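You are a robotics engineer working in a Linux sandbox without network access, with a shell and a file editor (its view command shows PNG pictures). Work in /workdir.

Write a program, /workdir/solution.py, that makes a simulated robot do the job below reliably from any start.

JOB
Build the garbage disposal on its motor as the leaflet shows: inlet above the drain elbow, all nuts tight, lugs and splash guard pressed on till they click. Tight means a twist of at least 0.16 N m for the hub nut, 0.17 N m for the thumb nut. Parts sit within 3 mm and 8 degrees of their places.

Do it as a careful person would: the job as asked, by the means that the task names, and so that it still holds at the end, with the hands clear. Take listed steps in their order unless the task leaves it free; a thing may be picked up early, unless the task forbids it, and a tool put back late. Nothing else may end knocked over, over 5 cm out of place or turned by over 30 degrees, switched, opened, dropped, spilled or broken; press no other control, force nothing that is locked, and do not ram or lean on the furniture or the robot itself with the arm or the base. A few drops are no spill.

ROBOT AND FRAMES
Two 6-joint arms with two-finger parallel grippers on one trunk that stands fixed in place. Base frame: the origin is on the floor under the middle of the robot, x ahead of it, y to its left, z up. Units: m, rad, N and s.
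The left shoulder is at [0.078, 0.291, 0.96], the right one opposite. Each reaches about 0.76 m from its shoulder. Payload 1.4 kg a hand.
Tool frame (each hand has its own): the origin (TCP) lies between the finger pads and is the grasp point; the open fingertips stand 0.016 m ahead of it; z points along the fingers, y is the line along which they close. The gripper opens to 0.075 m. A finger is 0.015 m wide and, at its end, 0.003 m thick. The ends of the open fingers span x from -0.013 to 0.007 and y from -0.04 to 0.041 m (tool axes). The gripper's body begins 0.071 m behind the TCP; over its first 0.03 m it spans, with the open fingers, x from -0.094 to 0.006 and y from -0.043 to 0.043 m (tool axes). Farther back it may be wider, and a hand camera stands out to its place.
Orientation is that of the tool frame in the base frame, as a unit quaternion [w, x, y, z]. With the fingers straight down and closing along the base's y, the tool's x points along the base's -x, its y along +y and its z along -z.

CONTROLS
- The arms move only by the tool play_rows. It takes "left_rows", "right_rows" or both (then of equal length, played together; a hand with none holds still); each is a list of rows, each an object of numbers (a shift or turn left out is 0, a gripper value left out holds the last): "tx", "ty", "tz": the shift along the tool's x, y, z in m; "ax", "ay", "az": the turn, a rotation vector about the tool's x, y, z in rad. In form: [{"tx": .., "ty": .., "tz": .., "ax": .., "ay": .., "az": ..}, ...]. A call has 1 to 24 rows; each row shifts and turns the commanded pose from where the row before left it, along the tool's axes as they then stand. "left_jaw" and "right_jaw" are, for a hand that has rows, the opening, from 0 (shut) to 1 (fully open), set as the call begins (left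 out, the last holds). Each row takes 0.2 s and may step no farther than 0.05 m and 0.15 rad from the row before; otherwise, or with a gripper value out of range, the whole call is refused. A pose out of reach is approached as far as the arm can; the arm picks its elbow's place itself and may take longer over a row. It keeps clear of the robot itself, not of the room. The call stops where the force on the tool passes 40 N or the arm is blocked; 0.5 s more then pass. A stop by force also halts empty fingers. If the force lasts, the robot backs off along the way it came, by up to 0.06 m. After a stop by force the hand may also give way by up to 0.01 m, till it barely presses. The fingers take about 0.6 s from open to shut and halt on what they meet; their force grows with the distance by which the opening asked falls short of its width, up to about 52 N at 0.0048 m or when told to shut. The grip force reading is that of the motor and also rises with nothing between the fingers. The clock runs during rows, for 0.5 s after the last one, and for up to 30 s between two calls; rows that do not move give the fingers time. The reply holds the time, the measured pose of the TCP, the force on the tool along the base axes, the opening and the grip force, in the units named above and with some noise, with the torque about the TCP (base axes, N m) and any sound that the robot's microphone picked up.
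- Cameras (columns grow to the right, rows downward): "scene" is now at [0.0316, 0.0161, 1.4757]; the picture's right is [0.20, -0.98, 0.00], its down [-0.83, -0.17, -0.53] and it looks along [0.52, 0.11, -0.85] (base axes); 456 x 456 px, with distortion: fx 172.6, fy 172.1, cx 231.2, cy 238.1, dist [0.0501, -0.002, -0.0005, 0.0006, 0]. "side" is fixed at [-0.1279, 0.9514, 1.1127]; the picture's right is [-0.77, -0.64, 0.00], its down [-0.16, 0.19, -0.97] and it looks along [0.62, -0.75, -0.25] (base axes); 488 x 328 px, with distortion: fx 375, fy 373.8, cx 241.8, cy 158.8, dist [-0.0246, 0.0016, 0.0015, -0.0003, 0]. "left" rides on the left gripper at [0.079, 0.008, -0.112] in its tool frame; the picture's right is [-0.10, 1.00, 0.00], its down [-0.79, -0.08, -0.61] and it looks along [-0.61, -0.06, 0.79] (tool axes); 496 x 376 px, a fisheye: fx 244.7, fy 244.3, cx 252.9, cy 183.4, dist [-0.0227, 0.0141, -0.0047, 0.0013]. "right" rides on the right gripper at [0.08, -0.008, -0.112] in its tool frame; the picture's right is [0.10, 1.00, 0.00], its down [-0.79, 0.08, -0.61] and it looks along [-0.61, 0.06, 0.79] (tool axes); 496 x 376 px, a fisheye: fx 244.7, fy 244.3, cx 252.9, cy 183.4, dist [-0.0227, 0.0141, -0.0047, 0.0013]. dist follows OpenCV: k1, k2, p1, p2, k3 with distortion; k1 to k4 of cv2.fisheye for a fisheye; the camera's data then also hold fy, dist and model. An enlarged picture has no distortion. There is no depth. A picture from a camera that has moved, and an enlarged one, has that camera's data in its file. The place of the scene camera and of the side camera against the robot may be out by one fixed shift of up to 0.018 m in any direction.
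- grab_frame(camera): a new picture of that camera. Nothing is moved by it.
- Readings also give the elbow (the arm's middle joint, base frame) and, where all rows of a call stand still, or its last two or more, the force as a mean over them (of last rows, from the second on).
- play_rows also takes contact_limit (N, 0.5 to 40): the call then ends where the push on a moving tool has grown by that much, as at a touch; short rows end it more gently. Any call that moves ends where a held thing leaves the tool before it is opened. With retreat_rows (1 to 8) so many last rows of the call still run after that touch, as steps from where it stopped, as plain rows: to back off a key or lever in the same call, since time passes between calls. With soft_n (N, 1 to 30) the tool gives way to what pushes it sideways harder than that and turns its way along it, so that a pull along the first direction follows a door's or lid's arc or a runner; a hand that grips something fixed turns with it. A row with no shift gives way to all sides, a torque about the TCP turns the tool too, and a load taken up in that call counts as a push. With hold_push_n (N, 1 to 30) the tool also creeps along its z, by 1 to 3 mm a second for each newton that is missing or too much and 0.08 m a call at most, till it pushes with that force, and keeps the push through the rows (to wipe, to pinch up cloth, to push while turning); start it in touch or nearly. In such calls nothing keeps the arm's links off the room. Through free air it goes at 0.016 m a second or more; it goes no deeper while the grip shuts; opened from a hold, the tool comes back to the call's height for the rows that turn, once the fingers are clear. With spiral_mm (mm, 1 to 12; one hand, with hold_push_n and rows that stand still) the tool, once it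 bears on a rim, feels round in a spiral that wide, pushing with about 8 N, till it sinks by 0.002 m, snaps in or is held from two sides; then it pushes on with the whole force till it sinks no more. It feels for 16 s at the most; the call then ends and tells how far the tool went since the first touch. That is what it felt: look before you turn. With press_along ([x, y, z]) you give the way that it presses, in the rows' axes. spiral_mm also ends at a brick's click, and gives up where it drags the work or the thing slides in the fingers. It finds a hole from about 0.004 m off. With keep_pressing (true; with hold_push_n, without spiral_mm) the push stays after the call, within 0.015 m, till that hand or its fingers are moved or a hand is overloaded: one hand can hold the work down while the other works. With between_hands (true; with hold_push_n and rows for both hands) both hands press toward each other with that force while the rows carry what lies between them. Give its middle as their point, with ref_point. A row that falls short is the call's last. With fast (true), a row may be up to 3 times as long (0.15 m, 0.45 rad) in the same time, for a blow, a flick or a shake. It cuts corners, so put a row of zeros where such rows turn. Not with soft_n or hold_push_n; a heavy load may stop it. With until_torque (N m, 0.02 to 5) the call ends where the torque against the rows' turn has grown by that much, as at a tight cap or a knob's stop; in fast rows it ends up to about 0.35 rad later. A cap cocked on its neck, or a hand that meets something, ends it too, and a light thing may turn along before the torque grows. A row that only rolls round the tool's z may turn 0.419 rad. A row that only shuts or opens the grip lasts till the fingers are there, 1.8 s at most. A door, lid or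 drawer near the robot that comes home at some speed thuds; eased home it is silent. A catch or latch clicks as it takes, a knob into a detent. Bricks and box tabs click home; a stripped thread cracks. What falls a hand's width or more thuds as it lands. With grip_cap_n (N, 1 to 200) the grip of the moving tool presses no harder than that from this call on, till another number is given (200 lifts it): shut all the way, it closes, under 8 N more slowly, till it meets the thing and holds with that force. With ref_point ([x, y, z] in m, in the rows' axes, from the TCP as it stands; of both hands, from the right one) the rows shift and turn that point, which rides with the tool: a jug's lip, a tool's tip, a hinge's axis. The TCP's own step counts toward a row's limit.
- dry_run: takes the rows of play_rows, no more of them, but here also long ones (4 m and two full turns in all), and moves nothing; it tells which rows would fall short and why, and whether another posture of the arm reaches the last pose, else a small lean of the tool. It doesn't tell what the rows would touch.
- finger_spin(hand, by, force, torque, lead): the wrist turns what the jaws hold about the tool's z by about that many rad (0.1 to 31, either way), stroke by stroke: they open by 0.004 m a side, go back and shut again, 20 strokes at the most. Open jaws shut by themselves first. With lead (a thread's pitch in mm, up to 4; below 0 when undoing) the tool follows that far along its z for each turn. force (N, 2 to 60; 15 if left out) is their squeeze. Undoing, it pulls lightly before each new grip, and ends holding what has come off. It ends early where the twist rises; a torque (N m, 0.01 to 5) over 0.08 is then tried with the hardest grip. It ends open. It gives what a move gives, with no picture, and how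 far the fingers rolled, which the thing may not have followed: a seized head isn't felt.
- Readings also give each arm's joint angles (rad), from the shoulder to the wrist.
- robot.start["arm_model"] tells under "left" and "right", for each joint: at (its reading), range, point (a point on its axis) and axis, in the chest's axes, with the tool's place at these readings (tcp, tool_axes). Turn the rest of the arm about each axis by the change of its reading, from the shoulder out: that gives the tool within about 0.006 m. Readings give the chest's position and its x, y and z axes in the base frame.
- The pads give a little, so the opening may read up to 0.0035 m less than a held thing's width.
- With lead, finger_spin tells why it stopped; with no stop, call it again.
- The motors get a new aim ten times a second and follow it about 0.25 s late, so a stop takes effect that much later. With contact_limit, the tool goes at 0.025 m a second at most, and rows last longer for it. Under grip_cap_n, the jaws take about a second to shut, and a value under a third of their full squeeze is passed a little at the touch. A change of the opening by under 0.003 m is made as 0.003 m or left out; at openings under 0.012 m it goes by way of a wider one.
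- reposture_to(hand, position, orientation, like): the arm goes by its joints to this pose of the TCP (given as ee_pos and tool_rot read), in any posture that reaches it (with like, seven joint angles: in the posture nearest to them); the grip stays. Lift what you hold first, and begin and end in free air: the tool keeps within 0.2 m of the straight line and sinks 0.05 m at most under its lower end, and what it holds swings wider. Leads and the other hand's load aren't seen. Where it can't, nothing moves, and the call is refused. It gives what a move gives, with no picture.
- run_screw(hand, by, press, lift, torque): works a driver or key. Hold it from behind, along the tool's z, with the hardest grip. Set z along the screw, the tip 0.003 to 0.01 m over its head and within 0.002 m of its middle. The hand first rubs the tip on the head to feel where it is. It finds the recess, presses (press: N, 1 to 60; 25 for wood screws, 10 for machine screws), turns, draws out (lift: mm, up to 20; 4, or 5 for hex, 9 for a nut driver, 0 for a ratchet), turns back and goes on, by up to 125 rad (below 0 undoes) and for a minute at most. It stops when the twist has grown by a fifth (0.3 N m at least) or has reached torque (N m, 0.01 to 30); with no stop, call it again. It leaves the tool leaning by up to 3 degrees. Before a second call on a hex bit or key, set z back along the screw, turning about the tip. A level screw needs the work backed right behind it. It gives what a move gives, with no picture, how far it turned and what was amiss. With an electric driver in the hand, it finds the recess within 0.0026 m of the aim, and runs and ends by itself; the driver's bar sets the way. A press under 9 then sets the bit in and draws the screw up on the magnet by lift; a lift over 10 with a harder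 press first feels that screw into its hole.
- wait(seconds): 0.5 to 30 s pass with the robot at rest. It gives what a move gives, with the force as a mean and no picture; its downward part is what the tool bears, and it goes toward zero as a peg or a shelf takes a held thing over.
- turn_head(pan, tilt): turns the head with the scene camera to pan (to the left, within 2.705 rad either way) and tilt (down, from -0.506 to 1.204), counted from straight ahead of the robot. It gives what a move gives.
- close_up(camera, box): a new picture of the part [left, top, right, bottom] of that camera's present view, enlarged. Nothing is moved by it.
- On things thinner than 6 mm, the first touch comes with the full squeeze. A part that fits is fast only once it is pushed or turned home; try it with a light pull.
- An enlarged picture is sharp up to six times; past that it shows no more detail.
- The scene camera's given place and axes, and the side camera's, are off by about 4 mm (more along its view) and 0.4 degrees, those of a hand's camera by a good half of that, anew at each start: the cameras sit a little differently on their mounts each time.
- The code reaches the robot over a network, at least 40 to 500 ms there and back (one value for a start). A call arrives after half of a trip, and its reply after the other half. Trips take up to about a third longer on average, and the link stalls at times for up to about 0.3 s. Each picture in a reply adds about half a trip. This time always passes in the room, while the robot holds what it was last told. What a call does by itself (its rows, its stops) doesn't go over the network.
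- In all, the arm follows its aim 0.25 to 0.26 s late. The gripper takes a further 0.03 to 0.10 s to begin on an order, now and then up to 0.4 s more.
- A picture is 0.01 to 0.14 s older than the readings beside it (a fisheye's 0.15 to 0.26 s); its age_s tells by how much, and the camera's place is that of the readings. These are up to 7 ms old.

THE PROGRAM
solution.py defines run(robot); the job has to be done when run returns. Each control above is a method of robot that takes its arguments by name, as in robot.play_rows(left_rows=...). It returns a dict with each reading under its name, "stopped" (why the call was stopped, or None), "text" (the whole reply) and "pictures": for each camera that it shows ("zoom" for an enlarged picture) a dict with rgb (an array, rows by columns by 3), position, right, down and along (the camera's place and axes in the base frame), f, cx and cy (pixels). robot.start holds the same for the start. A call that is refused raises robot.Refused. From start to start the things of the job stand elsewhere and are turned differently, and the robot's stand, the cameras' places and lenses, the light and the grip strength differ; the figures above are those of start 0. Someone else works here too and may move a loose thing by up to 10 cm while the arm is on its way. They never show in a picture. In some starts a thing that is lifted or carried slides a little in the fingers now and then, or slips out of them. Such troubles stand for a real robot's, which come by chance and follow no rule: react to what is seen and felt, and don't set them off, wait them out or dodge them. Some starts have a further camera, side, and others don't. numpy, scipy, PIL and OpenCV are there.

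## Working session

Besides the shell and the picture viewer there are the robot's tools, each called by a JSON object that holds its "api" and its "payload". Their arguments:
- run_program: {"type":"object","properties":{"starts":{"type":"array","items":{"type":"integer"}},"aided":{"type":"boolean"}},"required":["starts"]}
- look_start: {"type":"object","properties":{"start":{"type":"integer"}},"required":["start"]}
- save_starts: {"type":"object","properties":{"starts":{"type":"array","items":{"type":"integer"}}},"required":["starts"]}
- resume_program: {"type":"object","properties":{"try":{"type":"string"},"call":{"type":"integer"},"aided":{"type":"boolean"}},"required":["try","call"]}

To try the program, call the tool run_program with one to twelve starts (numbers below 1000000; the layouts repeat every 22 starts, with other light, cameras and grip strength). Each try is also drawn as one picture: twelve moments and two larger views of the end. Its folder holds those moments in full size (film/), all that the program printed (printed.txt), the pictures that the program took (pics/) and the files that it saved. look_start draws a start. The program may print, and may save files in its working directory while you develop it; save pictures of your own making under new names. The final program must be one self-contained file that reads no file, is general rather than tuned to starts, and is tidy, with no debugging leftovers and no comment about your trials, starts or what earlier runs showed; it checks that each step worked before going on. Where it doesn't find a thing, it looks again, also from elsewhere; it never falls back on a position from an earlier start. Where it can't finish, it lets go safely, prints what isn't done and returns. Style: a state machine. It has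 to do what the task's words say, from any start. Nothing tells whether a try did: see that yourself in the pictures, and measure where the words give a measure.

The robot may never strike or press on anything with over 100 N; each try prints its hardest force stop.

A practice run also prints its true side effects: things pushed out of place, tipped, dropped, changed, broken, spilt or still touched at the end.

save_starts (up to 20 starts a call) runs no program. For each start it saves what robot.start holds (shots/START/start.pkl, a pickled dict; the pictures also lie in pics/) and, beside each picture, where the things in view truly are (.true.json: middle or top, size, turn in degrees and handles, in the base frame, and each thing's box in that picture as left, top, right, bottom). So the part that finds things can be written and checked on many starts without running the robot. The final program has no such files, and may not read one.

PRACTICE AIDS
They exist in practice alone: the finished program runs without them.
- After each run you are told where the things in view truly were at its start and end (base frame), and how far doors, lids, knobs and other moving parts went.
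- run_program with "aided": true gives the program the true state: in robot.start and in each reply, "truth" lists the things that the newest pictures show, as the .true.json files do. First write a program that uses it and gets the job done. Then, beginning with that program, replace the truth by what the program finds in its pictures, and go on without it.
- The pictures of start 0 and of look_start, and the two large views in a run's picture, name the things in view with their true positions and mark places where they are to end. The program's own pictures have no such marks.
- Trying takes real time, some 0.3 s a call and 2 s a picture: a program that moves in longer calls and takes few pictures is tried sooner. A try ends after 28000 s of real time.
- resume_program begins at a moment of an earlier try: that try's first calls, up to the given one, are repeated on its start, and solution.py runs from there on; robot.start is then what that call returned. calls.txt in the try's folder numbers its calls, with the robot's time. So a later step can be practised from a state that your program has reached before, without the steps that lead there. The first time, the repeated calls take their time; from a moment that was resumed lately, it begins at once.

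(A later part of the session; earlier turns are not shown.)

```bash
cd /workdir; sed -n 1,300p src/i_job.py
```

```text
# ---------------------------------------------------------------- fitting parts

class Seat:
    """A step of the leaflet: a part's place on its carrier (mm), and the turn after which the place repeats (0: any).
    The fit begins at the height entry over the place, and the fingers leave the part at the height rest."""

    def __init__(self, name, at, period, entry, rest=0, pitch=0, carrier='motor'):
        self.name, self.carrier, self.T = name, carrier, flat(*(np.array(at) * MM))
        self.period, self.entry, self.rest, self.pitch = period * DEG, entry * MM, rest * MM, pitch * MM
        self.part, self.done, self.clicked = None, False, False
        self.turned = self.presses = self.looks = 0

    def holds(self, off):
        """Whether a part that is off its place by this pose is home, or is on its way there if it isn't done."""
        slack = 0 if self.done else self.rest if self.pitch else self.entry * (self.name in PRESSING)
        return (norm(off[:2, 3]) < 3 * MM and off[2, 3] < 3.5 * MM + slack and abs(wrap(yaw_of(off), self.period or 1e-9)) < 7 * DEG
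                and lean_of(off) < (12 if slack else 5) * DEG)


def leaflet_steps():
    return [Seat('seal', (0, 0, 126), 0, 36, rest=19),
            Seat('turntable', (0, 0, 136), 0, 26),
            *[Seat('lug', (k * PIN_RADIUS, 0, 4), 180, 10, carrier='turntable') for k in (1, -1)],
            Seat('hub nut', (0, 0, 152), 0, 10, rest=7, pitch=1.25),
            Seat('grind ring', (0, 0, 126), 0, 15),
            Seat('gasket', (0, 0, 140), 0, 19, rest=17),
            Seat('hopper', (0, 0, 149), 360, 16),
            *[Seat('thumb nut', ear / MM + 155 * UP, 0, 10, rest=6, pitch=1.0) for ear in EARS],
            Seat('mounting ring', (0, 0, 211), 120, 22),
            Seat('splash guard', (0, 0, 219), 0, 14),
            Seat('stopper', (0, 0, 222), 0, 17, rest=3)]


PRESSING = {name: [Grip(radius * heading(a), a, tilt * DEG, height, 0, gap)
                   for a in np.arange(0, 360, 15) * DEG for tilt in (0, 8, 15, 22, 30, 38)]
            for name, radius, height, gap in (('seal', 0, 10, 18), ('lug', 0, 12, 0), ('splash guard', 15, 20, 75))}
TIGHT_TWIST = 0.42


class Workshop(Bench):
    """The ways to fit a part to the seat that is at hand."""

    def __init__(self, robot):
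        super().__init__(robot)
        self.seats, self.seat = leaflet_steps(), None

    @property
    def carrier(self):
        return self.named(self.seat.carrier)[0]

    @property
    def place(self):
        return self.carrier.T @ self.seat.T

    def see_place(self, arm, part=None):
        """A view of the seat, the place as it shows there, and the solids that may hide a part in it. A part that
        is on the seat already is not gone by."""
        motor, mesh, carrier = self.motor, self.assembly(part), self.carrier
        hiding = [(part.kind.mesh, level(part.T, self.place[2, 3]))] if part else []
        focus = (self.place[:3, 3] + np.r_[motor.at[:2], self.place[2, 3]]) / 2 + (self.seat.entry - 0.015) * UP
        view = arm.close_view(focus, 0.12 if self.seat.name == 'hopper' else 0.095)
        others = arm.own_solids() + ([(arm.held.mesh, arm.load)] if arm.held else [])
        cov = carried(arm.model.doubt(arm.angles) * 2, arm.T[:3, 3], motor.at) + spread((2, 2, 0), (0, 0, 1))
        mesh.middle, mesh.radius = apply(inv(motor.T), focus), 0.06
        fit = locate(view, mesh, motor.T, cov, others + hiding, tries=2)
        note('assembly', fit.score, fit.points, apart(fit.T @ pose(mesh.middle), motor.T @ pose(mesh.middle))); shot(view, [(mesh, fit.T)] + ([(arm.held.mesh, arm.load)] if arm.held else []), 'assembly', arm.own_solids())  #DBG
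        if fit.score < 0.35:
            raise Setback('the motor is not where it was', motor)
        seen = fit.T @ inv(motor.T) @ carrier.T
        if carrier is not motor:
            turn = locate(view, carrier.kind.mesh, seen, spread(0.3, (0.2, 0.2, 5)),
                          others + [(motor.kind.mesh, fit.T), *hiding], np.array([0, -8, 8]) * DEG)
            note('carrier', turn.score, apart(turn.T, seen))  #DBG
            if turn.score > 0.4:
                carrier.T, seen = carrier.T @ flat(0, 0, 0, yaw_of(inv(seen) @ turn.T)), turn.T
        return view, seen @ self.seat.T, others + [(mesh, fit.T)]

    def see_part(self, arm, part):
        """The part's pose against its place on the seat, as the hand sees it (None if it isn't near)."""
        seat = self.seat
        view, place, others = self.see_place(arm, part)
        guess = place @ flat(0, 0, seat.rest / 2 * bool(seat.pitch), yaw_of(inv(self.place) @ part.T))
        yaws = all_yaws(part.kind) if seat.pitch else (0,)
        fit = locate(view, part.kind.mesh, guess, spread((1, 1, 5), (2, 2, 6)), others, yaws)
        if fit.score < 0.55:
            wider = locate(view, part.kind.mesh, raised(guess, seat.entry / 2), spread(7, 8), others, yaws)
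            fit = wider if wider.score > fit.score + 0.1 else fit
        note('part', part.name, fit.score, fit.points, apart(fit.T, place @ flat(0, 0, 0, yaw_of(inv(place) @ guess)))); shot(view, [(part.kind.mesh, fit.T)], 'part', others)  #DBG
        return inv(place) @ fit.T if fit.score > 0.35 else None

    def line_up(self, arm, height):
        """Brings the held part to a height right over its place; gives the pose in which it is to end."""
        for attempt in range(7):
            place = self.see_place(arm)[1]
            turn = yaw_of(inv(place) @ arm.load)
            goal = place @ flat(0, 0, 0, turn - wrap(turn, self.seat.period or 1e-9))
            miss = apart(raised(goal, height), arm.load)
            note('miss', miss)  #DBG
            if attempt == 6 or (norm(miss[:2]) < (0.4 + 0.06 * attempt) * MM and abs(miss[2]) < 2 * MM
                                and norm(miss[3:]) < (0.8 + 0.1 * attempt) * DEG):
                return goal
            arm.settle(raised(goal, height) @ inv(arm.hold), 0.8 if attempt == 0 else 0.5)

    def sink(self, arm, goal):
        """Lowers the held part onto its seat, first just past the entry; tells whether it went down."""
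        seat = self.seat
        stages = [(seat.entry - 0.010, seat.entry - 0.003)] * (seat.entry - seat.rest > 0.012)
        for aim, enough in stages + [(seat.rest - 0.005, seat.rest + (0.002 if seat.pitch else 0.0035))]:
            for more in (0, 0.003):
                now = raised(goal, arm.load[2, 3] - goal[2, 3])
                arm.jiggle(now @ inv(arm.hold), raised(goal, aim - more) @ inv(arm.hold))
                note('  sink to', (aim - more) * 1e3, apart(arm.load, goal), arm.force / 1e3)  #DBG
                if arm.load[2, 3] - goal[2, 3] < enough:
                    break
            else:
                return False
        return True

    def push(self, arm, T):
        """Pushes straight down at T, harder and harder till it clicks or the arm can do no more."""
        most = 20 * MOST_GIVE / arm.give(T, -20 * UP, False)
        forces = [*np.arange(10, most - 1, 4), *(most * np.array([1, 1.06, 1.12] if not arm.held else [1]))]
        with contextlib.suppress(Setback):
            for force in (force for force in forces if force < 37):
                arm.follow([arm.pushing(T, -force * UP)], 0.008, after=2)
                note('push', force, most, apart(arm.T, T), arm.force / 1e3)  #DBG
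                if arm.clicked or arm.force[2] > 32:
                    break
        arm.move(T, step=0.015)

    def showing(self, eye, part):
        """The share of a part that shows from the camera pose eye, past the motor and the hopper."""
        view = View(np.zeros((1, 1, 3)), eye, 300.0, 0, 0)
        solids = [t.solid for t in self.others(part) if t.name in PIPES]
        return 1 - hidden(view, apply(part.T, part.kind.points), solids).mean()


class Wrench:
    """An arm that turns a nut by a grip, with strokes from the heading first down to last."""

    def __init__(self, arm, grip, first, last, seat):
        self.arm, self.grip, self.first, self.last, self.seat = arm, grip, first, last, seat
        self.axis = None

    @property
    def yaw(self):
        middle = (self.first + self.last) / 2
        return middle + wrap(yaw_of(self.arm.T @ inv(self.grip.T)) - middle)

    def at(self, yaw, down=0.0):
        height = max(self.seat.rest - self.seat.turned * self.seat.pitch / (2 * np.pi), 0)
        return raised(flat(*self.axis, yaw), height - down) @ self.grip.T

    def swing(self, yaw, down=0.0, fast=True, **options):
        yaws = np.linspace(self.yaw, yaw, 2 + int(abs(yaw - self.yaw) / (0.33 if fast else 0.14)))
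        return self.arm.move(*[self.at(y, down) for y in yaws[1:]], step=0.05, fast=fast, **options)

    def open_at(self, yaw):
        self.swing(yaw, gap=0.036, before=1, learn=0.5)
        note('  back', apart(self.arm.T, self.at(yaw)))  #DBG

    def stroke(self, down=MM, wary=False):
        """Shuts on the nut and turns it to the end of the range; tells whether it ran freely."""
        start = self.yaw
        free = self.swing(self.last, down, not wary, gap=0, before=2, grip_cap_n=25,
                          **({'until_torque': 0.15} if wary else {}))
        self.seat.turned += start - self.yaw
        note('  turn', self.seat.turned, apart(self.arm.T, self.at(self.yaw)), self.arm.gap, self.arm.twist, free)  #DBG
        if self.arm.gap < self.grip.width - 0.005:
            raise Setback('the fingers lost the %s' % self.seat.name)
        return free and self.arm.twist < 0.24

    def tighten(self, yaw):
        """Turns the nut in small steps with the hardest grip; tells whether its twist got high enough."""
        self.open_at(yaw)
        self.arm.arrive(self.at(yaw))
        self.arm.jaws(0)
        twists = [0.0]
        for aim in np.arange(yaw, max(yaw - 1.0, self.last - 0.1), -3.5 * DEG)[1:]:
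            self.arm.move(self.at(aim), after=1)
            twists.append(self.arm.twist)
            note('  twist', self.arm.twist, apart(self.arm.T, self.at(aim)), self.arm.gap)  #DBG
            if min(twists[-2:]) > TIGHT_TWIST - 0.06 and twists[-1] > TIGHT_TWIST:
                break
        self.seat.turned += yaw - self.yaw
        self.arm.move(self.at(self.yaw))
        self.arm.jaws(0.036)
        return np.mean(sorted(twists)[-3:]) > TIGHT_TWIST - 0.1


# ---------------------------------------------------------------- the state machine

class Job(Workshop):
    """Each state is a method that gives the next one. A setback in any of them leads to recover."""

    def __init__(self, robot):
        super().__init__(robot)
        self.transfer = self.tow = self.arm = self.wrench = self.trouble = None
        self.setbacks = self.detours = self.tows = 0

    def run(self, state):
        while state:
            checkpoint(self, state)  #DBG
            try:
                state = state()
            except Setback as setback:
                print('Setback: %s.' % setback)
                note('SETBACK', setback)  #DBG
                self.trouble, self.setbacks = setback, self.setbacks + 1
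                state = self.recover if self.setbacks < 20 else self.finish

    def start(self):
        for arm in self.arms:
            arm.find_fingers() or arm.find_fingers()
        self.survey()
        for _ in range(3):
            if self.missing() and self.stow(*self.arms):
                self.survey()
        return self.calibrate

    def calibrate(self):
        """Each hand looks at the parts from a few places, to learn where it truly is."""
        parts = [t for t in self.things if t.name != 'leaflet']
        X, sizes = np.array([t.at for t in parts]), np.array([t.kind.radius + 0.02 for t in parts])
        for arm in (arm for arm in self.arms if not arm.trusted):
            sightings = 0
            for roll in (0, -0.6, 0.6, -1.2, 1.2):
                posts = lookouts(arm, Obstacles(self.things), self.fence, (roll,))
                if posts and sightings < 3:
                    self.reach(arm, max(posts, key=lambda T: sizes @ in_sight(T @ arm.mount, X)), FULL_GAP)
                    sightings += arm.find_self(self.things)
            arm.trusted = sightings >= 2
        if not any(arm.trusted for arm in self.arms):
            raise Setback('neither hand sees the parts')
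        return self.hunt if self.missing() else self.choose

    def review(self):
        self.survey()
        if not any(arm.trusted for arm in self.arms):
            return self.calibrate
        return self.hunt if self.missing() else self.choose

    def hunt(self):
        """The hands' cameras seek what the scene camera has not found, first where that one sees no bare table."""
        X = grid(0.02)
        X = X[(depth_inside(self.hull, X) > -0.2) & (reach_to(X) < 0.82) & (platform_gap(X) > 0.02)]
        X = X[[not any(overlap(Thing('lug', pose(p)), t) for t in self.things if not t.on) for p in X]]
        unseen = ~unshaded(self.head.T[:3, 3], X, self.things) | (norm(X[:, None] - self.head.bare).min(1) > 0.012)
        weight = (0.1 + unseen) * np.exp(np.minimum(depth_inside(self.hull, X), 0) / 0.06)
        if self.trouble and self.trouble.thing:
            weight += np.exp(-(norm((X - self.trouble.thing.at)[:, :2]) / 0.1) ** 2)
        self.comb(X, weight, 8)
        if self.missing():
            self.setbacks += 5
            raise Setback('the %s cannot be found' % self.missing()[0])
        return self.choose

    def choose(self):
        self.seat = next((seat for seat in self.seats if not seat.done), None)
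        if self.seat is None or self.detours > 30:
            return self.finish
        if self.seat.part:
            return self.revisit
        return self.make_room if self.tows < 3 else self.plan

    def make_room(self):
        """Draws the motor into easy reach if it stands too far away, and clears its site of parts in the way."""
        tow = self.tow = plan_tow(self.arms, self.motor, self.things, self.hull, 1 + 3 * self.tows)
        note('tow', tow.arm and tow.arm.name, tow.grip and round(tow.grip.floor / MM), tow.path[0], tow.path[-1], [t.name for t in tow.blocking])  #DBG
        if tow.blocking:
            if self.clear_away(tow.blocking, tow.path[-1], [Thing('motor', T) for T in tow.path[::-3]]):
                return self.move_aside
            for thing in tow.blocking:
                thing.stuck = True
            return self.make_room
        if tow.arm:
            self.tows += 1
            return self.pull
        self.tows = 3
        return self.choose

    def clear_away(self, things, site, reserved):
        """Plans to set the handiest of the things aside, clear of the reserved places and handy to the site."""
        arms = [min((arm for arm in self.arms if arm.trusted), key=lambda arm: norm(arm.base - site[:3, 3]))]

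        def transfer(thing):
            later = Planner(arms, thing, self.others(self.motor) + grown(site, thing))
            return set_aside(self.planner(thing), free_spots(thing, self.things + reserved, self.hull, arms),
                             lambda T: min(later.ease(T), 20))

        self.transfer = cheapest(map(transfer, things))
        return self.transfer is not None

    def pull(self):
        self.detours += 1
        self.draw(self.tow)
        if self.tow.thing is self.motor:
            self.find_motor()
```

```bash
cd /workdir; sed -n 301,600p src/i_job.py
```

```text
        return self.choose

    def plan(self):
        """Finds the best way to bring a part to the seat: straight there, or by way of a free place on the table."""
        seat, place = self.seat, raised(self.place, self.seat.rest)

        def onward(planner, source):
            def slant(arm, goal):
                return (seat.name == 'turntable') * np.sin(yaw_of(goal) - bearing(goal[:3, 3] - arm.base)) ** 2
            return planner.best(source, turns(place, seat.period), seat.entry + 0.015 - seat.rest, 8 * MM, slant,
                                (24 if seat.name == 'hopper' else 90) * DEG)

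        def relay(planner):
            arms = sorted(planner.arms, key=lambda arm: norm(arm.base - place[:3, 3]))[:1] + planner.near(planner.thing.T)
            return set_aside(planner, free_spots(planner.thing, self.things, self.hull, arms),
                             lambda T: 1.5 + getattr(onward(planner, T), 'cost', np.inf))

        planners = [self.planner(t) for t in self.named(seat.name) if t.loose]
        direct = self.transfer = cheapest(onward(planner, planner.thing.T) for planner in planners)
        if direct is None or direct.cost > 5:
            self.transfer = cheapest([direct, *(relay(p) for p in planners if p.can_take(p.thing.T))])
        note('plan', seat.name, direct and direct.cost, self.transfer and (self.transfer.arm.name, round(self.transfer.grip.tilt / DEG), round(self.transfer.cost, 1), self.transfer is direct))  #DBG
        if self.transfer:
            return self.fetch if self.transfer is direct else self.move_aside
        for planner in (p for p in planners if not p.can_take(p.thing.T)):
            part = planner.thing
            self.tow = plan_draw(planner)
            if self.tow:
                return self.pull
            near = [t for t in self.others(part) if t.loose and norm(t.at - part.at) < 0.3]
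            if self.clear_away([t for t in near if self.planner(part, t).can_take(part.T)], self.motor.T, [part]):
                return self.move_aside
        self.setbacks += 5
        raise Setback('no hand can bring the %s to its place' % seat.name)

    def move_aside(self):
        transfer = self.transfer
        self.detours += 1
        self.pick(transfer.arm, transfer.thing, transfer.grip)
        self.put_down(transfer.arm, as_held(transfer.arm, transfer.goal))
        return self.choose

    def fetch(self):
        transfer, seat = self.transfer, self.seat
        arm, grip, goal = transfer.arm, transfer.grip, transfer.goal
        if seat.pitch:
            goal, self.wrench = self.first_stroke(transfer)
        self.pick(arm, transfer.thing, grip)
        self.travel(arm, raised(as_held(arm, goal), seat.entry + 0.015 - seat.rest) @ inv(arm.hold))
        arm.find_self(self.things)
        self.measure_hold(arm)
        self.arm = arm
        return self.insert

    def first_stroke(self, transfer):
        """A pose for a nut on its thread from which the same grip can give it a first turn, with the wrench for it."""
        arm, grip, axis = transfer.arm, transfer.grip, transfer.goal[:3, 3]
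        obstacles = Obstacles(self.others(transfer.thing))

        def cost(yaw):
            return awkwardness(arm, flat(*axis, yaw) @ grip.T, 0.036, 0.02, obstacles)

        starts = [(cost(yaw) - min(yaw - last, 2) / 2, flat(*axis, yaw), Wrench(arm, grip, first, last, self.seat))
                  for first, last in roll_ranges(arm, axis, grip, obstacles) for yaw in np.arange(last + 0.2, first, 0.1)]
        starts.append((cost(yaw_of(transfer.goal)) + 1, transfer.goal, None))
        return min(starts, key=lambda start: start[0])[1:]

    def insert(self):
        arm, seat = self.arm, self.seat
        for attempt in range(5):
            goal = self.line_up(arm, seat.entry + 0.004)
            if self.measure_hold(arm) > 0.7 * MM and attempt % 2 == 0:
                continue
            arm.clicked = False
            if self.sink(arm, goal):
                break
            arm.move(raised(goal, seat.entry + 0.007) @ inv(arm.hold), step=0.008)
            self.measure_hold(arm)
        else:
            raise Setback('the %s does not go onto its seat' % seat.name)
        part = seat.part = arm.held
        seat.turned = seat.presses = seat.looks = 0
        part.fit_on(self.carrier)
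        if seat.name == 'lug':
            self.push(arm, goal @ inv(arm.hold))
        if seat.pitch and self.wrench:
            self.wrench.axis = goal[:3, 3]
            self.wrench.stroke(down=0.004)
        self.let_go(arm)
        seat.clicked = arm.clicked
        return self.inspect

    def revisit(self):
        """Goes to look at the part on the seat, from another side than before."""
        part, obstacles = self.seat.part, Obstacles(self.things)

        def cost(view):
            arm, T = view
            alike = arm is self.arm and norm(apart(T, arm.T)[3:]) < 0.6
            return (awkwardness(arm, T, FULL_GAP, 0.02, obstacles) + np.arccos(-T[2, 2]) + 2 * alike
                    - 6 * self.showing(T @ arm.mount, part))

        views = [(arm, pose(part.at + (part.kind.height + rise) * UP, tool_axes(bearing(part.at - arm.base), tilt) @ rot(2, roll)))
                 for arm in self.arms if arm.trusted for tilt in (0.1, 0.35, 0.6) for roll in (-1.6, -0.8, 0, 0.8, 1.6)
                 for rise in (0.03, 0.06)]
        self.arm, T = min(views, key=cost)
        self.reach(self.arm, T, FULL_GAP)
        return self.inspect

    def inspect(self):
        """Checks that the part sits in its place, and goes on to fasten it if it has to be fastened."""
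        arm, seat, part = self.arm, self.seat, self.seat.part
        seat.looks += 1
        off = None
        if self.showing(arm.T @ arm.mount, part) > 0.25 or seat.looks > 1:
            off = self.see_part(arm, part)
        if off is None or not seat.holds(off):
            if seat.looks < 3:
                return self.revisit
            part.fit_on(None)
            seat.part, seat.done = None, False
            if off is None:
                raise Setback('the %s is not on its seat' % seat.name, part)
            part.T = self.place @ off
            raise Setback('the %s sits badly' % seat.name)
        seat.looks = 0
        part.T = self.place @ flat(0, 0, 0, yaw_of(off))
        if seat.pitch and not seat.done:
            part.T = raised(part.T, np.clip(off[2, 3], 0, seat.rest))
            return self.screw
        if off[2, 3] > 2.5 * MM if seat.name == 'seal' else seat.name in PRESSING and not seat.clicked:
            part.T = raised(part.T, max(off[2, 3], 0))
            return self.press
        seat.done = True
        return self.choose

    def press(self):
        """Presses the part home with the fingertips."""
        seat, part = self.seat, self.seat.part
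        seat.presses += 1
        if seat.presses > 4:
            self.setbacks += 20
            raise Setback('the %s does not go home' % seat.name)
        obstacles = Obstacles(self.others(part))

        def cost(option):
            arm, grip = option
            T = part.T @ grip.T
            return awkwardness(arm, T, grip.width, 0.03, obstacles) + 100 * arm.give(T, -20 * UP, False) + grip.blame

        arm, grip = min(((arm, grip) for arm in self.arms if arm.trusted for grip in PRESSING[seat.name]), key=cost)
        self.arm, arm.clicked = arm, False
        grip.blame += 1.5
        self.reach(arm, raised(part.T @ grip.T, 0.03), max(grip.width, 0.036))
        top = self.see_place(arm, part)[1] @ inv(self.place) @ part.T @ grip.T
        home = raised(top, self.place[2, 3] - part.at[2])
        arm.arrive(raised(top, 0.006), gap=grip.width)
        arm.jiggle(raised(top, 0.006), raised(home, -0.005))
        if seat.name != 'seal':
            self.push(arm, home)
        arm.move(raised(top, 0.03), gap=max(grip.width, 0.036))
        seat.clicked = arm.clicked
        return self.inspect

    def screw(self):
        """Runs the nut down its thread, stroke by stroke, till it binds."""
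        seat, nut = self.seat, self.seat.part
        obstacles = Obstacles(self.others(nut))
        strokes = [Wrench(arm, *best_stroke(arm, self.place[:3, 3], nut.kind, obstacles), seat)
                   for arm in self.arms if arm.trusted]
        wrench = self.wrench = max(strokes, key=lambda w: w.first - w.last + 0.3 * (w.arm is self.arm))
        note('wrench', wrench.arm.name, wrench.grip and wrench.grip.tilt / DEG, wrench.first - wrench.last)  #DBG
        if wrench.first - wrench.last < 0.5:
            self.setbacks += 20
            raise Setback('no hand has room to turn the %s' % seat.name)
        arm = self.arm = wrench.arm
        wrench.axis = self.place[:3, 3]
        yaw = min(np.arange(wrench.last, wrench.first, 0.1),
                  key=lambda y: awkwardness(arm, wrench.at(y), 0.036, 0.03, obstacles))
        self.reach(arm, raised(wrench.at(yaw), wrench.grip.over + 0.015), 0.036)
        wrench.axis = self.see_place(arm)[1][:3, 3]
        arm.arrive(raised(wrench.at(yaw), wrench.grip.over + 0.005))
        arm.settle(wrench.at(yaw), 0)
        return self.run_down

    def run_down(self):
        seat, wrench = self.seat, self.wrench
        whole = 2 * np.pi * seat.rest / seat.pitch
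        while seat.turned < 1.8 * whole:
            wrench.open_at(wrench.first)
            if not wrench.stroke(wary=seat.turned + wrench.first - wrench.last > whole - 4):
                return self.tighten
        seat.part.fit_on(None)
        seat.part = None
        raise Setback('the %s does not take on its thread' % seat.name)

    def tighten(self):
        seat, wrench = self.seat, self.wrench
        period = seat.part.kind.period
        yaw = wrench.yaw + period * np.floor((min(wrench.first, (wrench.first + wrench.last) / 2 + 0.9) - wrench.yaw) / period)
        if not wrench.tighten(yaw):
            return self.run_down
        seat.done = True
        self.arm.shift((wrench.grip.over + 0.025) * UP, step=0.015)
        seat.part.T = self.place
        return self.inspect

    def recover(self):
        """Frees the hands, forgets what may have moved, and goes on to look over the table."""
        thing = self.trouble.thing
        if self.transfer:
            self.transfer.grip.blame += 1.5
        for arm in self.arms:
            if arm.held and arm.held.on:
                self.let_go(arm)
            elif arm.T[2, 3] < TABLE_Z + 0.25:
                if not arm.held:
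                    arm.jaws(min(arm.gap + 0.012, FULL_GAP))
                arm.move(raised(arm.T, 0.04), step=0.015)
        if thing and thing.name == 'motor' and any(t.on for t in self.things):
            self.find_motor()
        elif thing in self.things and not thing.on:
            self.things.remove(thing)
        for arm in self.arms:
            self.unload(arm)
        return self.review

    def unload(self, arm):
        """Puts what the hand holds on a free place of the table."""
        if arm.held:
            planner = self.planner(arm.held)
            goals = [T for spot in free_spots(arm.held, self.things, self.hull, [arm]) for T in turns(flat(*spot), 0)]
            goal = min(goals, key=lambda T: planner.rate(arm, T @ arm.grip.T, arm.grip.width + 0.012, 0.03, 0))
            self.put_down(arm, as_held(arm, goal))

    def finish(self):
        """Empties the hands, takes them clear, and tells what is not done."""
        for arm in self.arms:
            with contextlib.suppress(Setback):
                self.let_go(arm) if arm.held and arm.held.on else self.unload(arm)
            with contextlib.suppress(Setback):
                if not arm.held:
                    arm.jaws(max(arm.gap, 0.036))
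                self.stow(arm)
        left = [seat.name for seat in self.seats if not seat.done]
        print('Not done: %s.' % ', '.join(left) if left else 'The disposal is built.')
        note('END', left)  #DBG


def run(robot):
    job = Job(robot)
    job.run(job.start)
```

```bash
cd /workdir; cat src/g_survey.py; head -30 runs/035_start39/log.txt | cut -c1-200; ls runs/035_start39/ov | head -20
```

```text
# ---------------------------------------------------------------- finding things

COUNTS = {'motor': 1, 'hopper': 1, 'gasket': 1, 'grind ring': 1, 'mounting ring': 1, 'turntable': 1,
          'splash guard': 1, 'stopper': 1, 'seal': 1, 'lug': 2, 'hub nut': 1, 'thumb nut': 3}


def grid(spacing, lo=(-0.12, -1.1), hi=(0.95, 1.1)):
    x, y = np.meshgrid(np.arange(lo[0], hi[0], spacing), np.arange(lo[1], hi[1], spacing))
    return np.c_[x.ravel(), y.ravel(), np.full(x.size, TABLE_Z)]


def reach_to(X):
    """The level distance of points from the nearer arm's base."""
    return np.min([norm((X - arm_base(side))[..., :2]) for side in SIDES.values()], axis=0)


def colours_at(view, X):
    """Brightness, red over green and green over blue (all as logs) at those of the points that are in view."""
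    uv = view.project(X)
    u, v = np.round(uv[view.inside(uv, 1)]).astype(int).T
    r, g, b = view.smooth(1.0)[0][v, u].T
    return np.c_[g, r - g, g - b]


def table_colour(view, X):
    """The colour of the table: the widest bright and warm stretch among the points."""
    seen = colours_at(view, X)
    warmth = np.exp(seen[:, 0]) * (np.clip(seen[:, 1], -1, 0.25) + np.clip(seen[:, 2], -1, 0.3))
    return np.median(seen[warmth >= np.percentile(warmth, 75)], axis=0)


def like_table(seen, table):
    d = seen - table
    return (d[:, 0] > -1.0) & (np.abs(d[:, 1]) < 0.07) & (np.abs(d[:, 2]) < 0.09)


def table_around(view, thing, table, others):
    """The colour of the table round a thing, or None if it is not the table that shows there."""
    ring = np.array([thing.at + (thing.kind.radius + 0.008) * heading(a) for a in np.arange(0, 6.28, 0.2)])
    ring[:, 2] = TABLE_Z
    around = colours_at(view, ring[~hidden(view, ring, [thing.solid, *others])])
    plain = like_table(around, table)
    return np.median(around[plain], axis=0) if plain.sum() >= max(3, 0.45 * len(around)) else None


def looks_right(view, thing, table, others):
    """Whether a thing has its colour and lies on the table."""
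    mesh = thing.kind.mesh
    tops = apply(thing.T, mesh.quads.mean(1))[mesh.quad_normals @ thing.T[2, :3] > 0.7]
    own = colours_at(view, tops[~hidden(view, tops, [thing.solid, *others])])
    around = table_around(view, thing, table, others)
    if len(own) < 3 or around is None:
        return False
    light, red, yellow = np.median(own, axis=0) - around
    thing.dbg = (light, red, yellow)  #DBG
    warmth = red + yellow
    black = -0.6 < warmth < 0.06 and light < -0.4
    steel = -0.6 < warmth < (0.02 if thing.name == 'grind ring' else -0.04) and light > -0.42
    return {'gasket': red > 0.35, 'seal': warmth < -0.6, 'lug': yellow > 0.1, 'thumb nut': black,
            'splash guard': black}.get(thing.name, steel)


def face(view, thing, others):
    """Turns the motor or the hopper to that one of its three like headings in which its pipe shows best."""
    poses, gains = [thing.T @ flat(0, 0, 0, k * 120 * DEG) for k in range(3)], []
    for T in poses:
        X, along = outline(view, PIPES[thing.name], T, [(thing.kind.mesh, T), *others], 2000)[:2]
        gain = 0.0
        if len(X):
            evidence, place = edge_evidence(view, *edge_normals(view, T, X, along), 5, 1.0)
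            gain = ((evidence * np.exp(-0.5 * (place / 2) ** 2)).max(1) - 0.4).sum() / view.scale_at(thing.at) / MM
        gains.append(gain)
    gains[0] += thing.sureness
    note('face', thing.name, *gains)  #DBG
    thing.T, thing.sureness = poses[int(np.argmax(gains))], np.diff(np.sort(gains))[1]


def overhead(views, X, scale=900):
    """One view straight down on the points of the table, from views that were taken from one place."""
    T = pose(views[0].T[:3, 3], np.diag([1.0, -1.0, -1.0]))
    f = scale * (T[2, 3] - TABLE_Z)
    uv = (X - T[:3, 3])[:, :2] * (scale, -scale)
    c = 0.04 * scale - uv.min(0)
    size = tuple(int(n) for n in np.ptp(uv, axis=0) + 0.08 * scale)
    total = np.zeros((size[1], size[0], 4), np.float32)
    for view in views:
        ramps = [np.minimum(np.arange(n), np.arange(n)[::-1]).clip(0, 30) / 30 for n in view.rgb.shape[:2]]
        weight = np.outer(*ramps)[..., None].astype(np.float32) ** 2
        intrinsics = [np.array([[k, 0, m[0]], [0, k, m[1]], [0, 0, 1]]) for k, m in ((f, c), (view.f, view.c))]
        warp = intrinsics[0] @ T[:3, :3].T @ view.T[:3, :3] @ np.linalg.inv(intrinsics[1])
        total += cv2.warpPerspective(np.dstack([view.rgb * weight, weight]), warp, size)
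    return View(np.round(total[..., :3] / (total[..., 3:] + 1e-6)).astype(np.uint8), T, f, *c)


def likely_poses(view, kind, cells, half, others, count):
    """The poses on the table, within half of one of the cells' poses, at which a kind's outline fits best."""
    found = []
    for T in cells:
        middle = apply(T, kind.mesh.middle)
        scale = view.scale_at(middle)
        near = [(m, S) for m, S in others if norm(view.project(S[:3, 3]) - view.project(middle)) < 0.3 * scale]
        shrink = int(np.clip(kind.radius * scale / 16, 2, 4))
        for score, shift in sweep(view, kind.mesh, T, near if half < 0.04 else (), half * scale, shrink, 3):
            found.append((score, shifted(T, view.on_plane(view.project(middle) + shift, middle[2]) - middle)))
    best = []
    for score, T in sorted(found, key=lambda c: -c[0]):
        if len(best) < count and all(norm(T[:3, 3] - S[:3, 3]) > 0.015 + 0.2 * kind.radius for S in best):
            best.append(T)
    return best


def all_yaws(kind):
    return np.arange(0, kind.period - 1e-6, 12 * DEG) if kind.period else np.zeros(1)


def grounded(view, kind, T):
    """The pose on the table at which a thing shows at the same place in the view as at T."""
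    middle = view.on_plane(view.project(apply(T, kind.mesh.middle)), TABLE_Z + kind.mesh.middle[2])
    return flat(*middle[:2], TABLE_Z, yaw_of(T))


def overlap(a, b):
    """Whether two things on the table would stand in each other's way."""
    if b.name == 'leaflet':
        x, y, _ = apply(inv(b.T), a.at)
        return abs(y) < 0.21 and -a.kind.foot < x < 0.2
    return norm((a.at - b.at)[:2]) < a.kind.foot + b.kind.foot - 0.004


def search(view, names, region, known, table, hiding=(), half=0.06):
    """Finds things of the names (one name for each thing) in a view, near the region's points of the table."""
    cells = [flat(*(2 * half * c)) for c in np.unique(np.round(region[:, :2] / (2 * half)), axis=0)]
    found = []
    for group in (set(PIPES), set(COUNTS) - set(PIPES)):
        others = [t.solid for t in known + found] + list(hiding)
        rivals = []
        for name in sorted(group & set(names)):
            kind = KINDS[name]
            big = kind.radius > 0.03
            least = 0.66 if 'nut' in name else 0.56
            starts = [T @ flat(0, 0, 0, a * DEG) for T in cells for a in ((0, 45, 90, 135) if name == 'lug' else (0,))]
            things = [Thing(name, T) for T in likely_poses(view, kind, starts, half + 0.006, others, 12 if big else 60)]
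            likely = (t for t in things if not any(overlap(t, u) for u in known + found)
                      and (name in PIPES or looks_right(view, t, table, others)))
            for thing in itertools.islice(likely, names.count(name) + (2 if big else 4)):
                cov = spread((10, 10, 5) if big else (3, 3, 0.5), (0.2, 0.2, 7))
                fit = locate(view, kind.mesh, thing.T, cov, others, all_yaws(kind), 5 if name in PIPES else 3)
                thing.T = fit.T
                if name in PIPES and fit.score > 0.4:
                    face(view, thing, others)
                    fit = refine(view, kind.mesh, thing.T, thing.T, cov, others, (3, 2, 1.5))
                thing.T = grounded(view, kind, fit.T)
                whole = len(outline(view, kind.mesh, fit.T)[0])
                ok = looks_right(view, thing, table, others)  #DBG
                note('   cand', name, thing.T, fit.score, fit.points, whole, ok, *getattr(thing, 'dbg', ()))  #DBG
                if fit.score > least and fit.points > 0.55 * whole and looks_right(view, thing, table, others):
                    rivals.append((fit.score, thing))
        for score, thing in sorted(rivals, key=lambda c: -c[0]):
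            wanted = names.count(thing.name) > sum(t.name == thing.name for t in found)
            if wanted and not any(overlap(thing, t) for t in found):
                found.append(thing)
    return found


class Head:
    """The scene camera."""

    def __init__(self, robot):
        self.robot, self.lens = robot, robot.start['pictures']['scene']
        self.T = camera_pose(self.lens)
        self.table = self.bare = None

    def wide_view(self):
        picture = self.robot.grab_frame(camera='scene')['pictures']['scene']
        rgb, f, cx, cy = straightened(picture, 1.3 * picture['f'], (700, 640))
        return View(rgb, self.T, f, cx, cy)

    def enlarged(self, box):
        picture = self.robot.close_up(camera='scene', box=[float(x) for x in box])['pictures']['zoom']
        return View(picture['rgb'], self.T, picture['f'], picture['cx'], picture['cy'])

    def close_view(self, centre, radius):
        return self.enlarged(box_round(self.lens, apply(inv(self.T), centre), radius))

    def find_table(self, view):
        """Learns the table's colour, and gives the points of it that show in a wide view."""
        X = grid(0.015)
        X = X[(reach_to(X) < 0.82) & view.inside(view.project(X), 2)]
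        self.table = table_colour(view, X[(X[:, 0] > 0.25) & (reach_to(X) < 0.65)])
        seen = colours_at(view, X)
        X = X[like_table(seen, self.table) & (seen[:, 0] > self.table[0] - 0.7)]
        crowd = (norm(X[:, None, :2] - X[:, :2]) < 0.035).sum(1)
        return X[crowd >= 13]

    def table_view(self, X):
        """A sharp view from above on the points of the table."""
        size = self.lens['rgb'].shape[1]
        rim = np.concatenate([X + 0.02 * heading(a) for a in np.arange(4) * np.pi / 2])
        uv = np.clip(lens_pixels(self.lens, apply(inv(self.T), rim)), 4, size - 4)
        side, views = 0.45 * self.lens['f'], []
        for row in np.unique((uv[:, 1] - uv[:, 1].min()) // side):
            top = uv[:, 1].min() + row * side
            u = uv[(uv[:, 1] >= top) & (uv[:, 1] < top + side), 0]
            for left in u.min() + side * np.unique((u - u.min()) // side):
                corner = np.minimum((left - 4, top - 4), size - side - 8)
                views.append(self.enlarged([*corner, *(corner + side + 8)]))
        return overhead(views, X)

    def find_leaflet(self, view):
        kind = KINDS['leaflet']
        X = grid(0.14, hi=(1.05, 1.1))
        cells = [flat(*p, bearing(p) + a * DEG) for p in X[(norm(X[:, :2]) > 0.5) & (reach_to(X) < 0.9)]
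                 for a in range(-42, 43, 7)]
        fits = [locate(view, kind.mesh, T, spread((20, 20, 8), (0.5, 0.5, 6)), (), np.array([0, -4, 4]) * DEG)
                for T in likely_poses(view, kind, cells, 0.075, (), 4)]
        face_points = np.array([(0.5 * s, y, 0.866 * s) for s in np.arange(0.01, 0.3, 0.02)
                                for y in np.arange(-0.2, 0.21, 0.02)])
        for fit in sorted(fits, key=lambda f: -f.score):
            seen = colours_at(view, apply(fit.T, face_points))[:, 0] - self.table[0]
            note('leaflet', fit.score, fit.T, len(seen), np.median(seen), seen.std())  #DBG
            if fit.score > 0.6 and len(seen) > 250 and np.median(seen) > -0.45 and seen.std() > 0.12:
                return [Thing('leaflet', fit.T)]
        return []

    def straighten(self, view, things):
        """Corrects the camera's height and lean so that the big things stand on the table, and measures all anew."""
        eye = self.T[:3, 3]
        parts = [t for t in things if t.name != 'leaflet']
        H, g = np.diag(np.array([12 * MM, 0.4 * DEG, 0.4 * DEG]) ** -2), np.zeros(3)
        for thing in (t for t in parts if t.kind.radius > 0.03):
            others = [t.solid for t in things if t is not thing]
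            fit = refine(view, thing.kind.mesh, thing.T, thing.T, spread(20, (0.5, 0.5, 3)), others, (3, 2, 1.5))
            thing.T = fit.T
            row = np.array([1, (thing.at - eye)[1], -(thing.at - eye)[0]])
            weight = 1 / (fit.cov[2, 2] + (2 * MM) ** 2)
            H, g = H + weight * np.outer(row, row), g + weight * row * (TABLE_Z - thing.at[2])
        rise, roll, pitch = np.linalg.solve(H, g)
        change = nudge(self.T, np.array([0, 0, rise, roll, pitch, 0])) @ inv(self.T)
        note('straighten', rise * 1e3, roll / DEG, pitch / DEG)  #DBG
        self.T, view.T = change @ self.T, change @ view.T
        for thing in things:
            thing.T = grounded(view, thing.kind, change @ thing.T)
        for thing in parts:
            others = [t.solid for t in things if t is not thing]
            fit = refine(view, thing.kind.mesh, thing.T, thing.T, spread((3, 3, 0.2), (0.1, 0.1, 5)), others, (2, 1.5))
            thing.T = level(fit.T, TABLE_Z)
0 0 == start None real 0 cpu 1
1 0 fingers left 0.683 [-0.6 3.0 1.6 | 0.3 -0.1 0.3]
2 0 fingers right 0.754 [1.4 0.0 -2.3 | -0.1 0.1 -0.1]
3 2 travel left 3 (220.6 349.7 1012.6 y0 l180.0) [0.2 -0.6 -0.0 | -0.2 -0.5 0.1]
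4 4 travel right 3 (220.6 -349.7 1012.6 y90 l180.0) [1.2 -2.2 -1.6 | -0.0 -0.2 -0.5]
5 4 leaflet 0.638 (465.8 -263.9 756.6 y-44 l0.6) 315 -0.163 0.318
14 4 face hopper 0 0 -27.8
14 4    cand hopper (787.8 -199.0 740.0 y-147 l0.0) 0.798 160 419 True -0.19 -0.0807 -0.136
14 4    cand hopper (444.7 -827.6 740.0 y-153 l0.0) 0.354 441 444 False
14 4    cand hopper (727.9 79.7 740.0 y-9 l0.0) 0.24 453 454 False -0.0701 0.00232 0.00848
14 4    cand motor (751.5 -195.7 740.0 y-94 l0.0) 0.397 83 309 False -1.1 -0.015 -0.0222
14 4 face motor 0 -19.2 -14
14 4    cand motor (485.5 -900.1 740.0 y-45 l0.0) 0.505 157 161 False
14 4    cand motor (253.6 -851.1 740.0 y0 l0.0) 0.289 281 285 False
14 4    cand gasket (724.0 79.2 740.0 y1 l0.0) 0.832 714 712 True -0.635 0.691 0.11
14 4    cand grind ring (578.4 -69.3 740.0 y1 l0.0) 0.757 652 653 True -0.101 -0.0271 -0.0453
14 4    cand grind ring (149.1 -563.1 740.0 y-1 l0.0) 0.448 605 605 True 0.0267 -0.00526 -0.0255
14 4    cand grind ring (340.8 -543.9 740.0 y3 l0.0) 0.482 616 614 True -0.0143 -0.00502 -0.00362
14 4    cand hub nut (861.2 -144.8 740.0 y18 l0.0) 0.599 127 127 True -0.0294 -0.0803 -0.145
14 4    cand hub nut (312.8 -555.7 740.0 y29 l0.0) 0.366 125 125 True -0.00173 -0.0523 -0.0832
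14 4    cand lug (267.3 -298.0 740.0 y92 l0.0) 0.877 82 81 True -0.00672 0.122 0.598
14 4    cand lug (471.2 -26.1 740.0 y145 l0.0) 0.816 81 79 True -0.269 0.151 0.636
14 4    cand mounting ring (237.9 -690.1 740.0 y10 l0.0) 0.643 675 676 True -0.376 -0.0515 -0.0945
14 4    cand mounting ring (785.2 -185.2 740.0 y39 l0.0) 0.52 295 644 True -0.243 -0.0611 -0.122
14 4    cand seal (486.8 -187.8 740.0 y1 l0.0) 0.863 125 126 True -0.38 -0.476 -0.525
14 4    cand splash guard (152.9 -574.0 740.0 y-0 l0.0) 0.634 612 611 True -0.772 -0.0353 -0.0817
14 4    cand thumb nut (314.7 -459.0 740.0 y-0 l0.0) 0.69 203 203 True -1.01 -0.0685 -0.104
14 4    cand thumb nut (399.6 -233.3 740.0 y27 l0.0) 0.746 192 196 True -0.728 -0.0551 -0.101
14 4    cand thumb nut (343.7 -215.6 740.0 y5 l0.0) 0.731 185 186 True -0.66 -0.0523 -0.0992
14 4    cand thumb nut (511.2 -840.8 740.0 y11 l0.0) 0.383 241 246 True -0.542 -0.0118 0.00157
0014_survey.jpg
0014_survey.pkl
0025_survey.jpg
0025_survey.pkl
0041_comb.jpg
0041_comb.pkl
0042_comb.jpg
0042_comb.pkl
0043_comb.jpg
0043_comb.pkl
0044_comb.jpg
0044_comb.pkl
0045_comb.jpg
0045_comb.pkl
0046_comb.jpg
0046_comb.pkl
0047_comb.jpg
0047_comb.pkl
0048_comb.jpg
0048_comb.pkl
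```

```bash
cd /workdir; cat m.sh lg.sh sb.sh spy.sh; cat dev/p1.py
```

```text
#!/bin/bash
# m.sh COLS SIZE RUN:CALL ... -> view/a.jpg
cd /workdir; python3 - "$@" <<'P'
import sys,glob,cv2,numpy as np
c,S=int(sys.argv[1]),int(sys.argv[2]);ims=[];run=None
for a in sys.argv[3:]:
    if ':' in a: run,a=a.split(':')
    r,s=run.split('_')
    for f in sorted(glob.glob(f'runs/{r}_start{s}/ov/{int(a):04d}_*.jpg')):
        im=cv2.imread(f);k=S/max(im.shape[:2]);im=cv2.resize(im,None,fx=k,fy=k,interpolation=cv2.INTER_AREA if k<1 else cv2.INTER_CUBIC)
        o=np.zeros((S,S,3),np.uint8);o[:im.shape[0],:im.shape[1]]=im[:S,:S];cv2.putText(o,s+' '+f.split('/')[-1][:-4],(3,15),0,.5,(0,255,255),1);ims.append(o)
ims+=[0*ims[0]]*(-len(ims)%c)
cv2.imwrite('view/a.jpg',np.vstack([np.hstack(ims[i:i+c]) for i in range(0,len(ims),c)]))
P
#!/bin/bash
cd /workdir; d=${D:-$(ls -d runs/* | tail -1)}; grep -v -e ' self ' -e ' travel ' -e ' fingers ' $d/log.txt
#!/bin/bash
# sb.sh RUN [before] : context of setbacks
cd /workdir; grep -v -e ' cand ' -e ' face ' -e ' comb ' -e 'still there' runs/$1/log.txt | grep -B${2:-6} -m${3:-9} SETBACK | cut -c1-140
#!/bin/bash
# spy.sh RUN HAND calls...
cd /workdir; r=$1; o=$([ $2 = left ] && echo right || echo left); shift 2
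for n in "$@"; do grep -A1 "^$n " runs/$r/spy.txt | tr -d '\n'| sed "s/${o}_[^;]*;//g; s/chest[^;]*;//g; s/[a-z]*_\(mean\|elbow\)[^;]*;//g; s/[a-z]* joints allow[^;]*;//; s/head pan[^;]*//; s/  */ /g; s/right_\|left_//g" | cut -c1-520; echo; done
import os,glob
os.environ['OMP_NUM_THREADS']=os.environ['OPENBLAS_NUM_THREADS']='1'
for _f in sorted(glob.glob('/workdir/src/*.py')): exec(compile(open(_f).read(),_f,'exec'))
note=shot=lambda *a,**k:None
import pickle,sys
class A(Arm):
    def __init__(s,name):
        s.name,s.side=name,SIDES[name];s.base=arm_base(s.side);s.trusted=True
        s.model=Calibration(s.side,pose((.29,.157*s.side,1.027),FINGERS_DOWN))
def load(s,k=0):
    d=pickle.load(open(f'/tmp/fk/{s}/first.pkl','rb'));return [Thing(n,T) for n,T in d[k]],d[2],[A('left'),A('right')]
```

```bash
cd /workdir; ./m.sh 2 700 035_39:14 25; ls runs/035_start39/pics | head -20
```

```text
000_left.json
000_left.png
000_right.json
000_right.png
000_scene.json
000_scene.png
000_side.json
000_side.png
001_zoom.json
001_zoom.png
002_zoom.json
002_zoom.png
005_scene.json
005_scene.png
006_zoom.json
006_zoom.png
007_zoom.json
007_zoom.png
008_zoom.json
008_zoom.png
```

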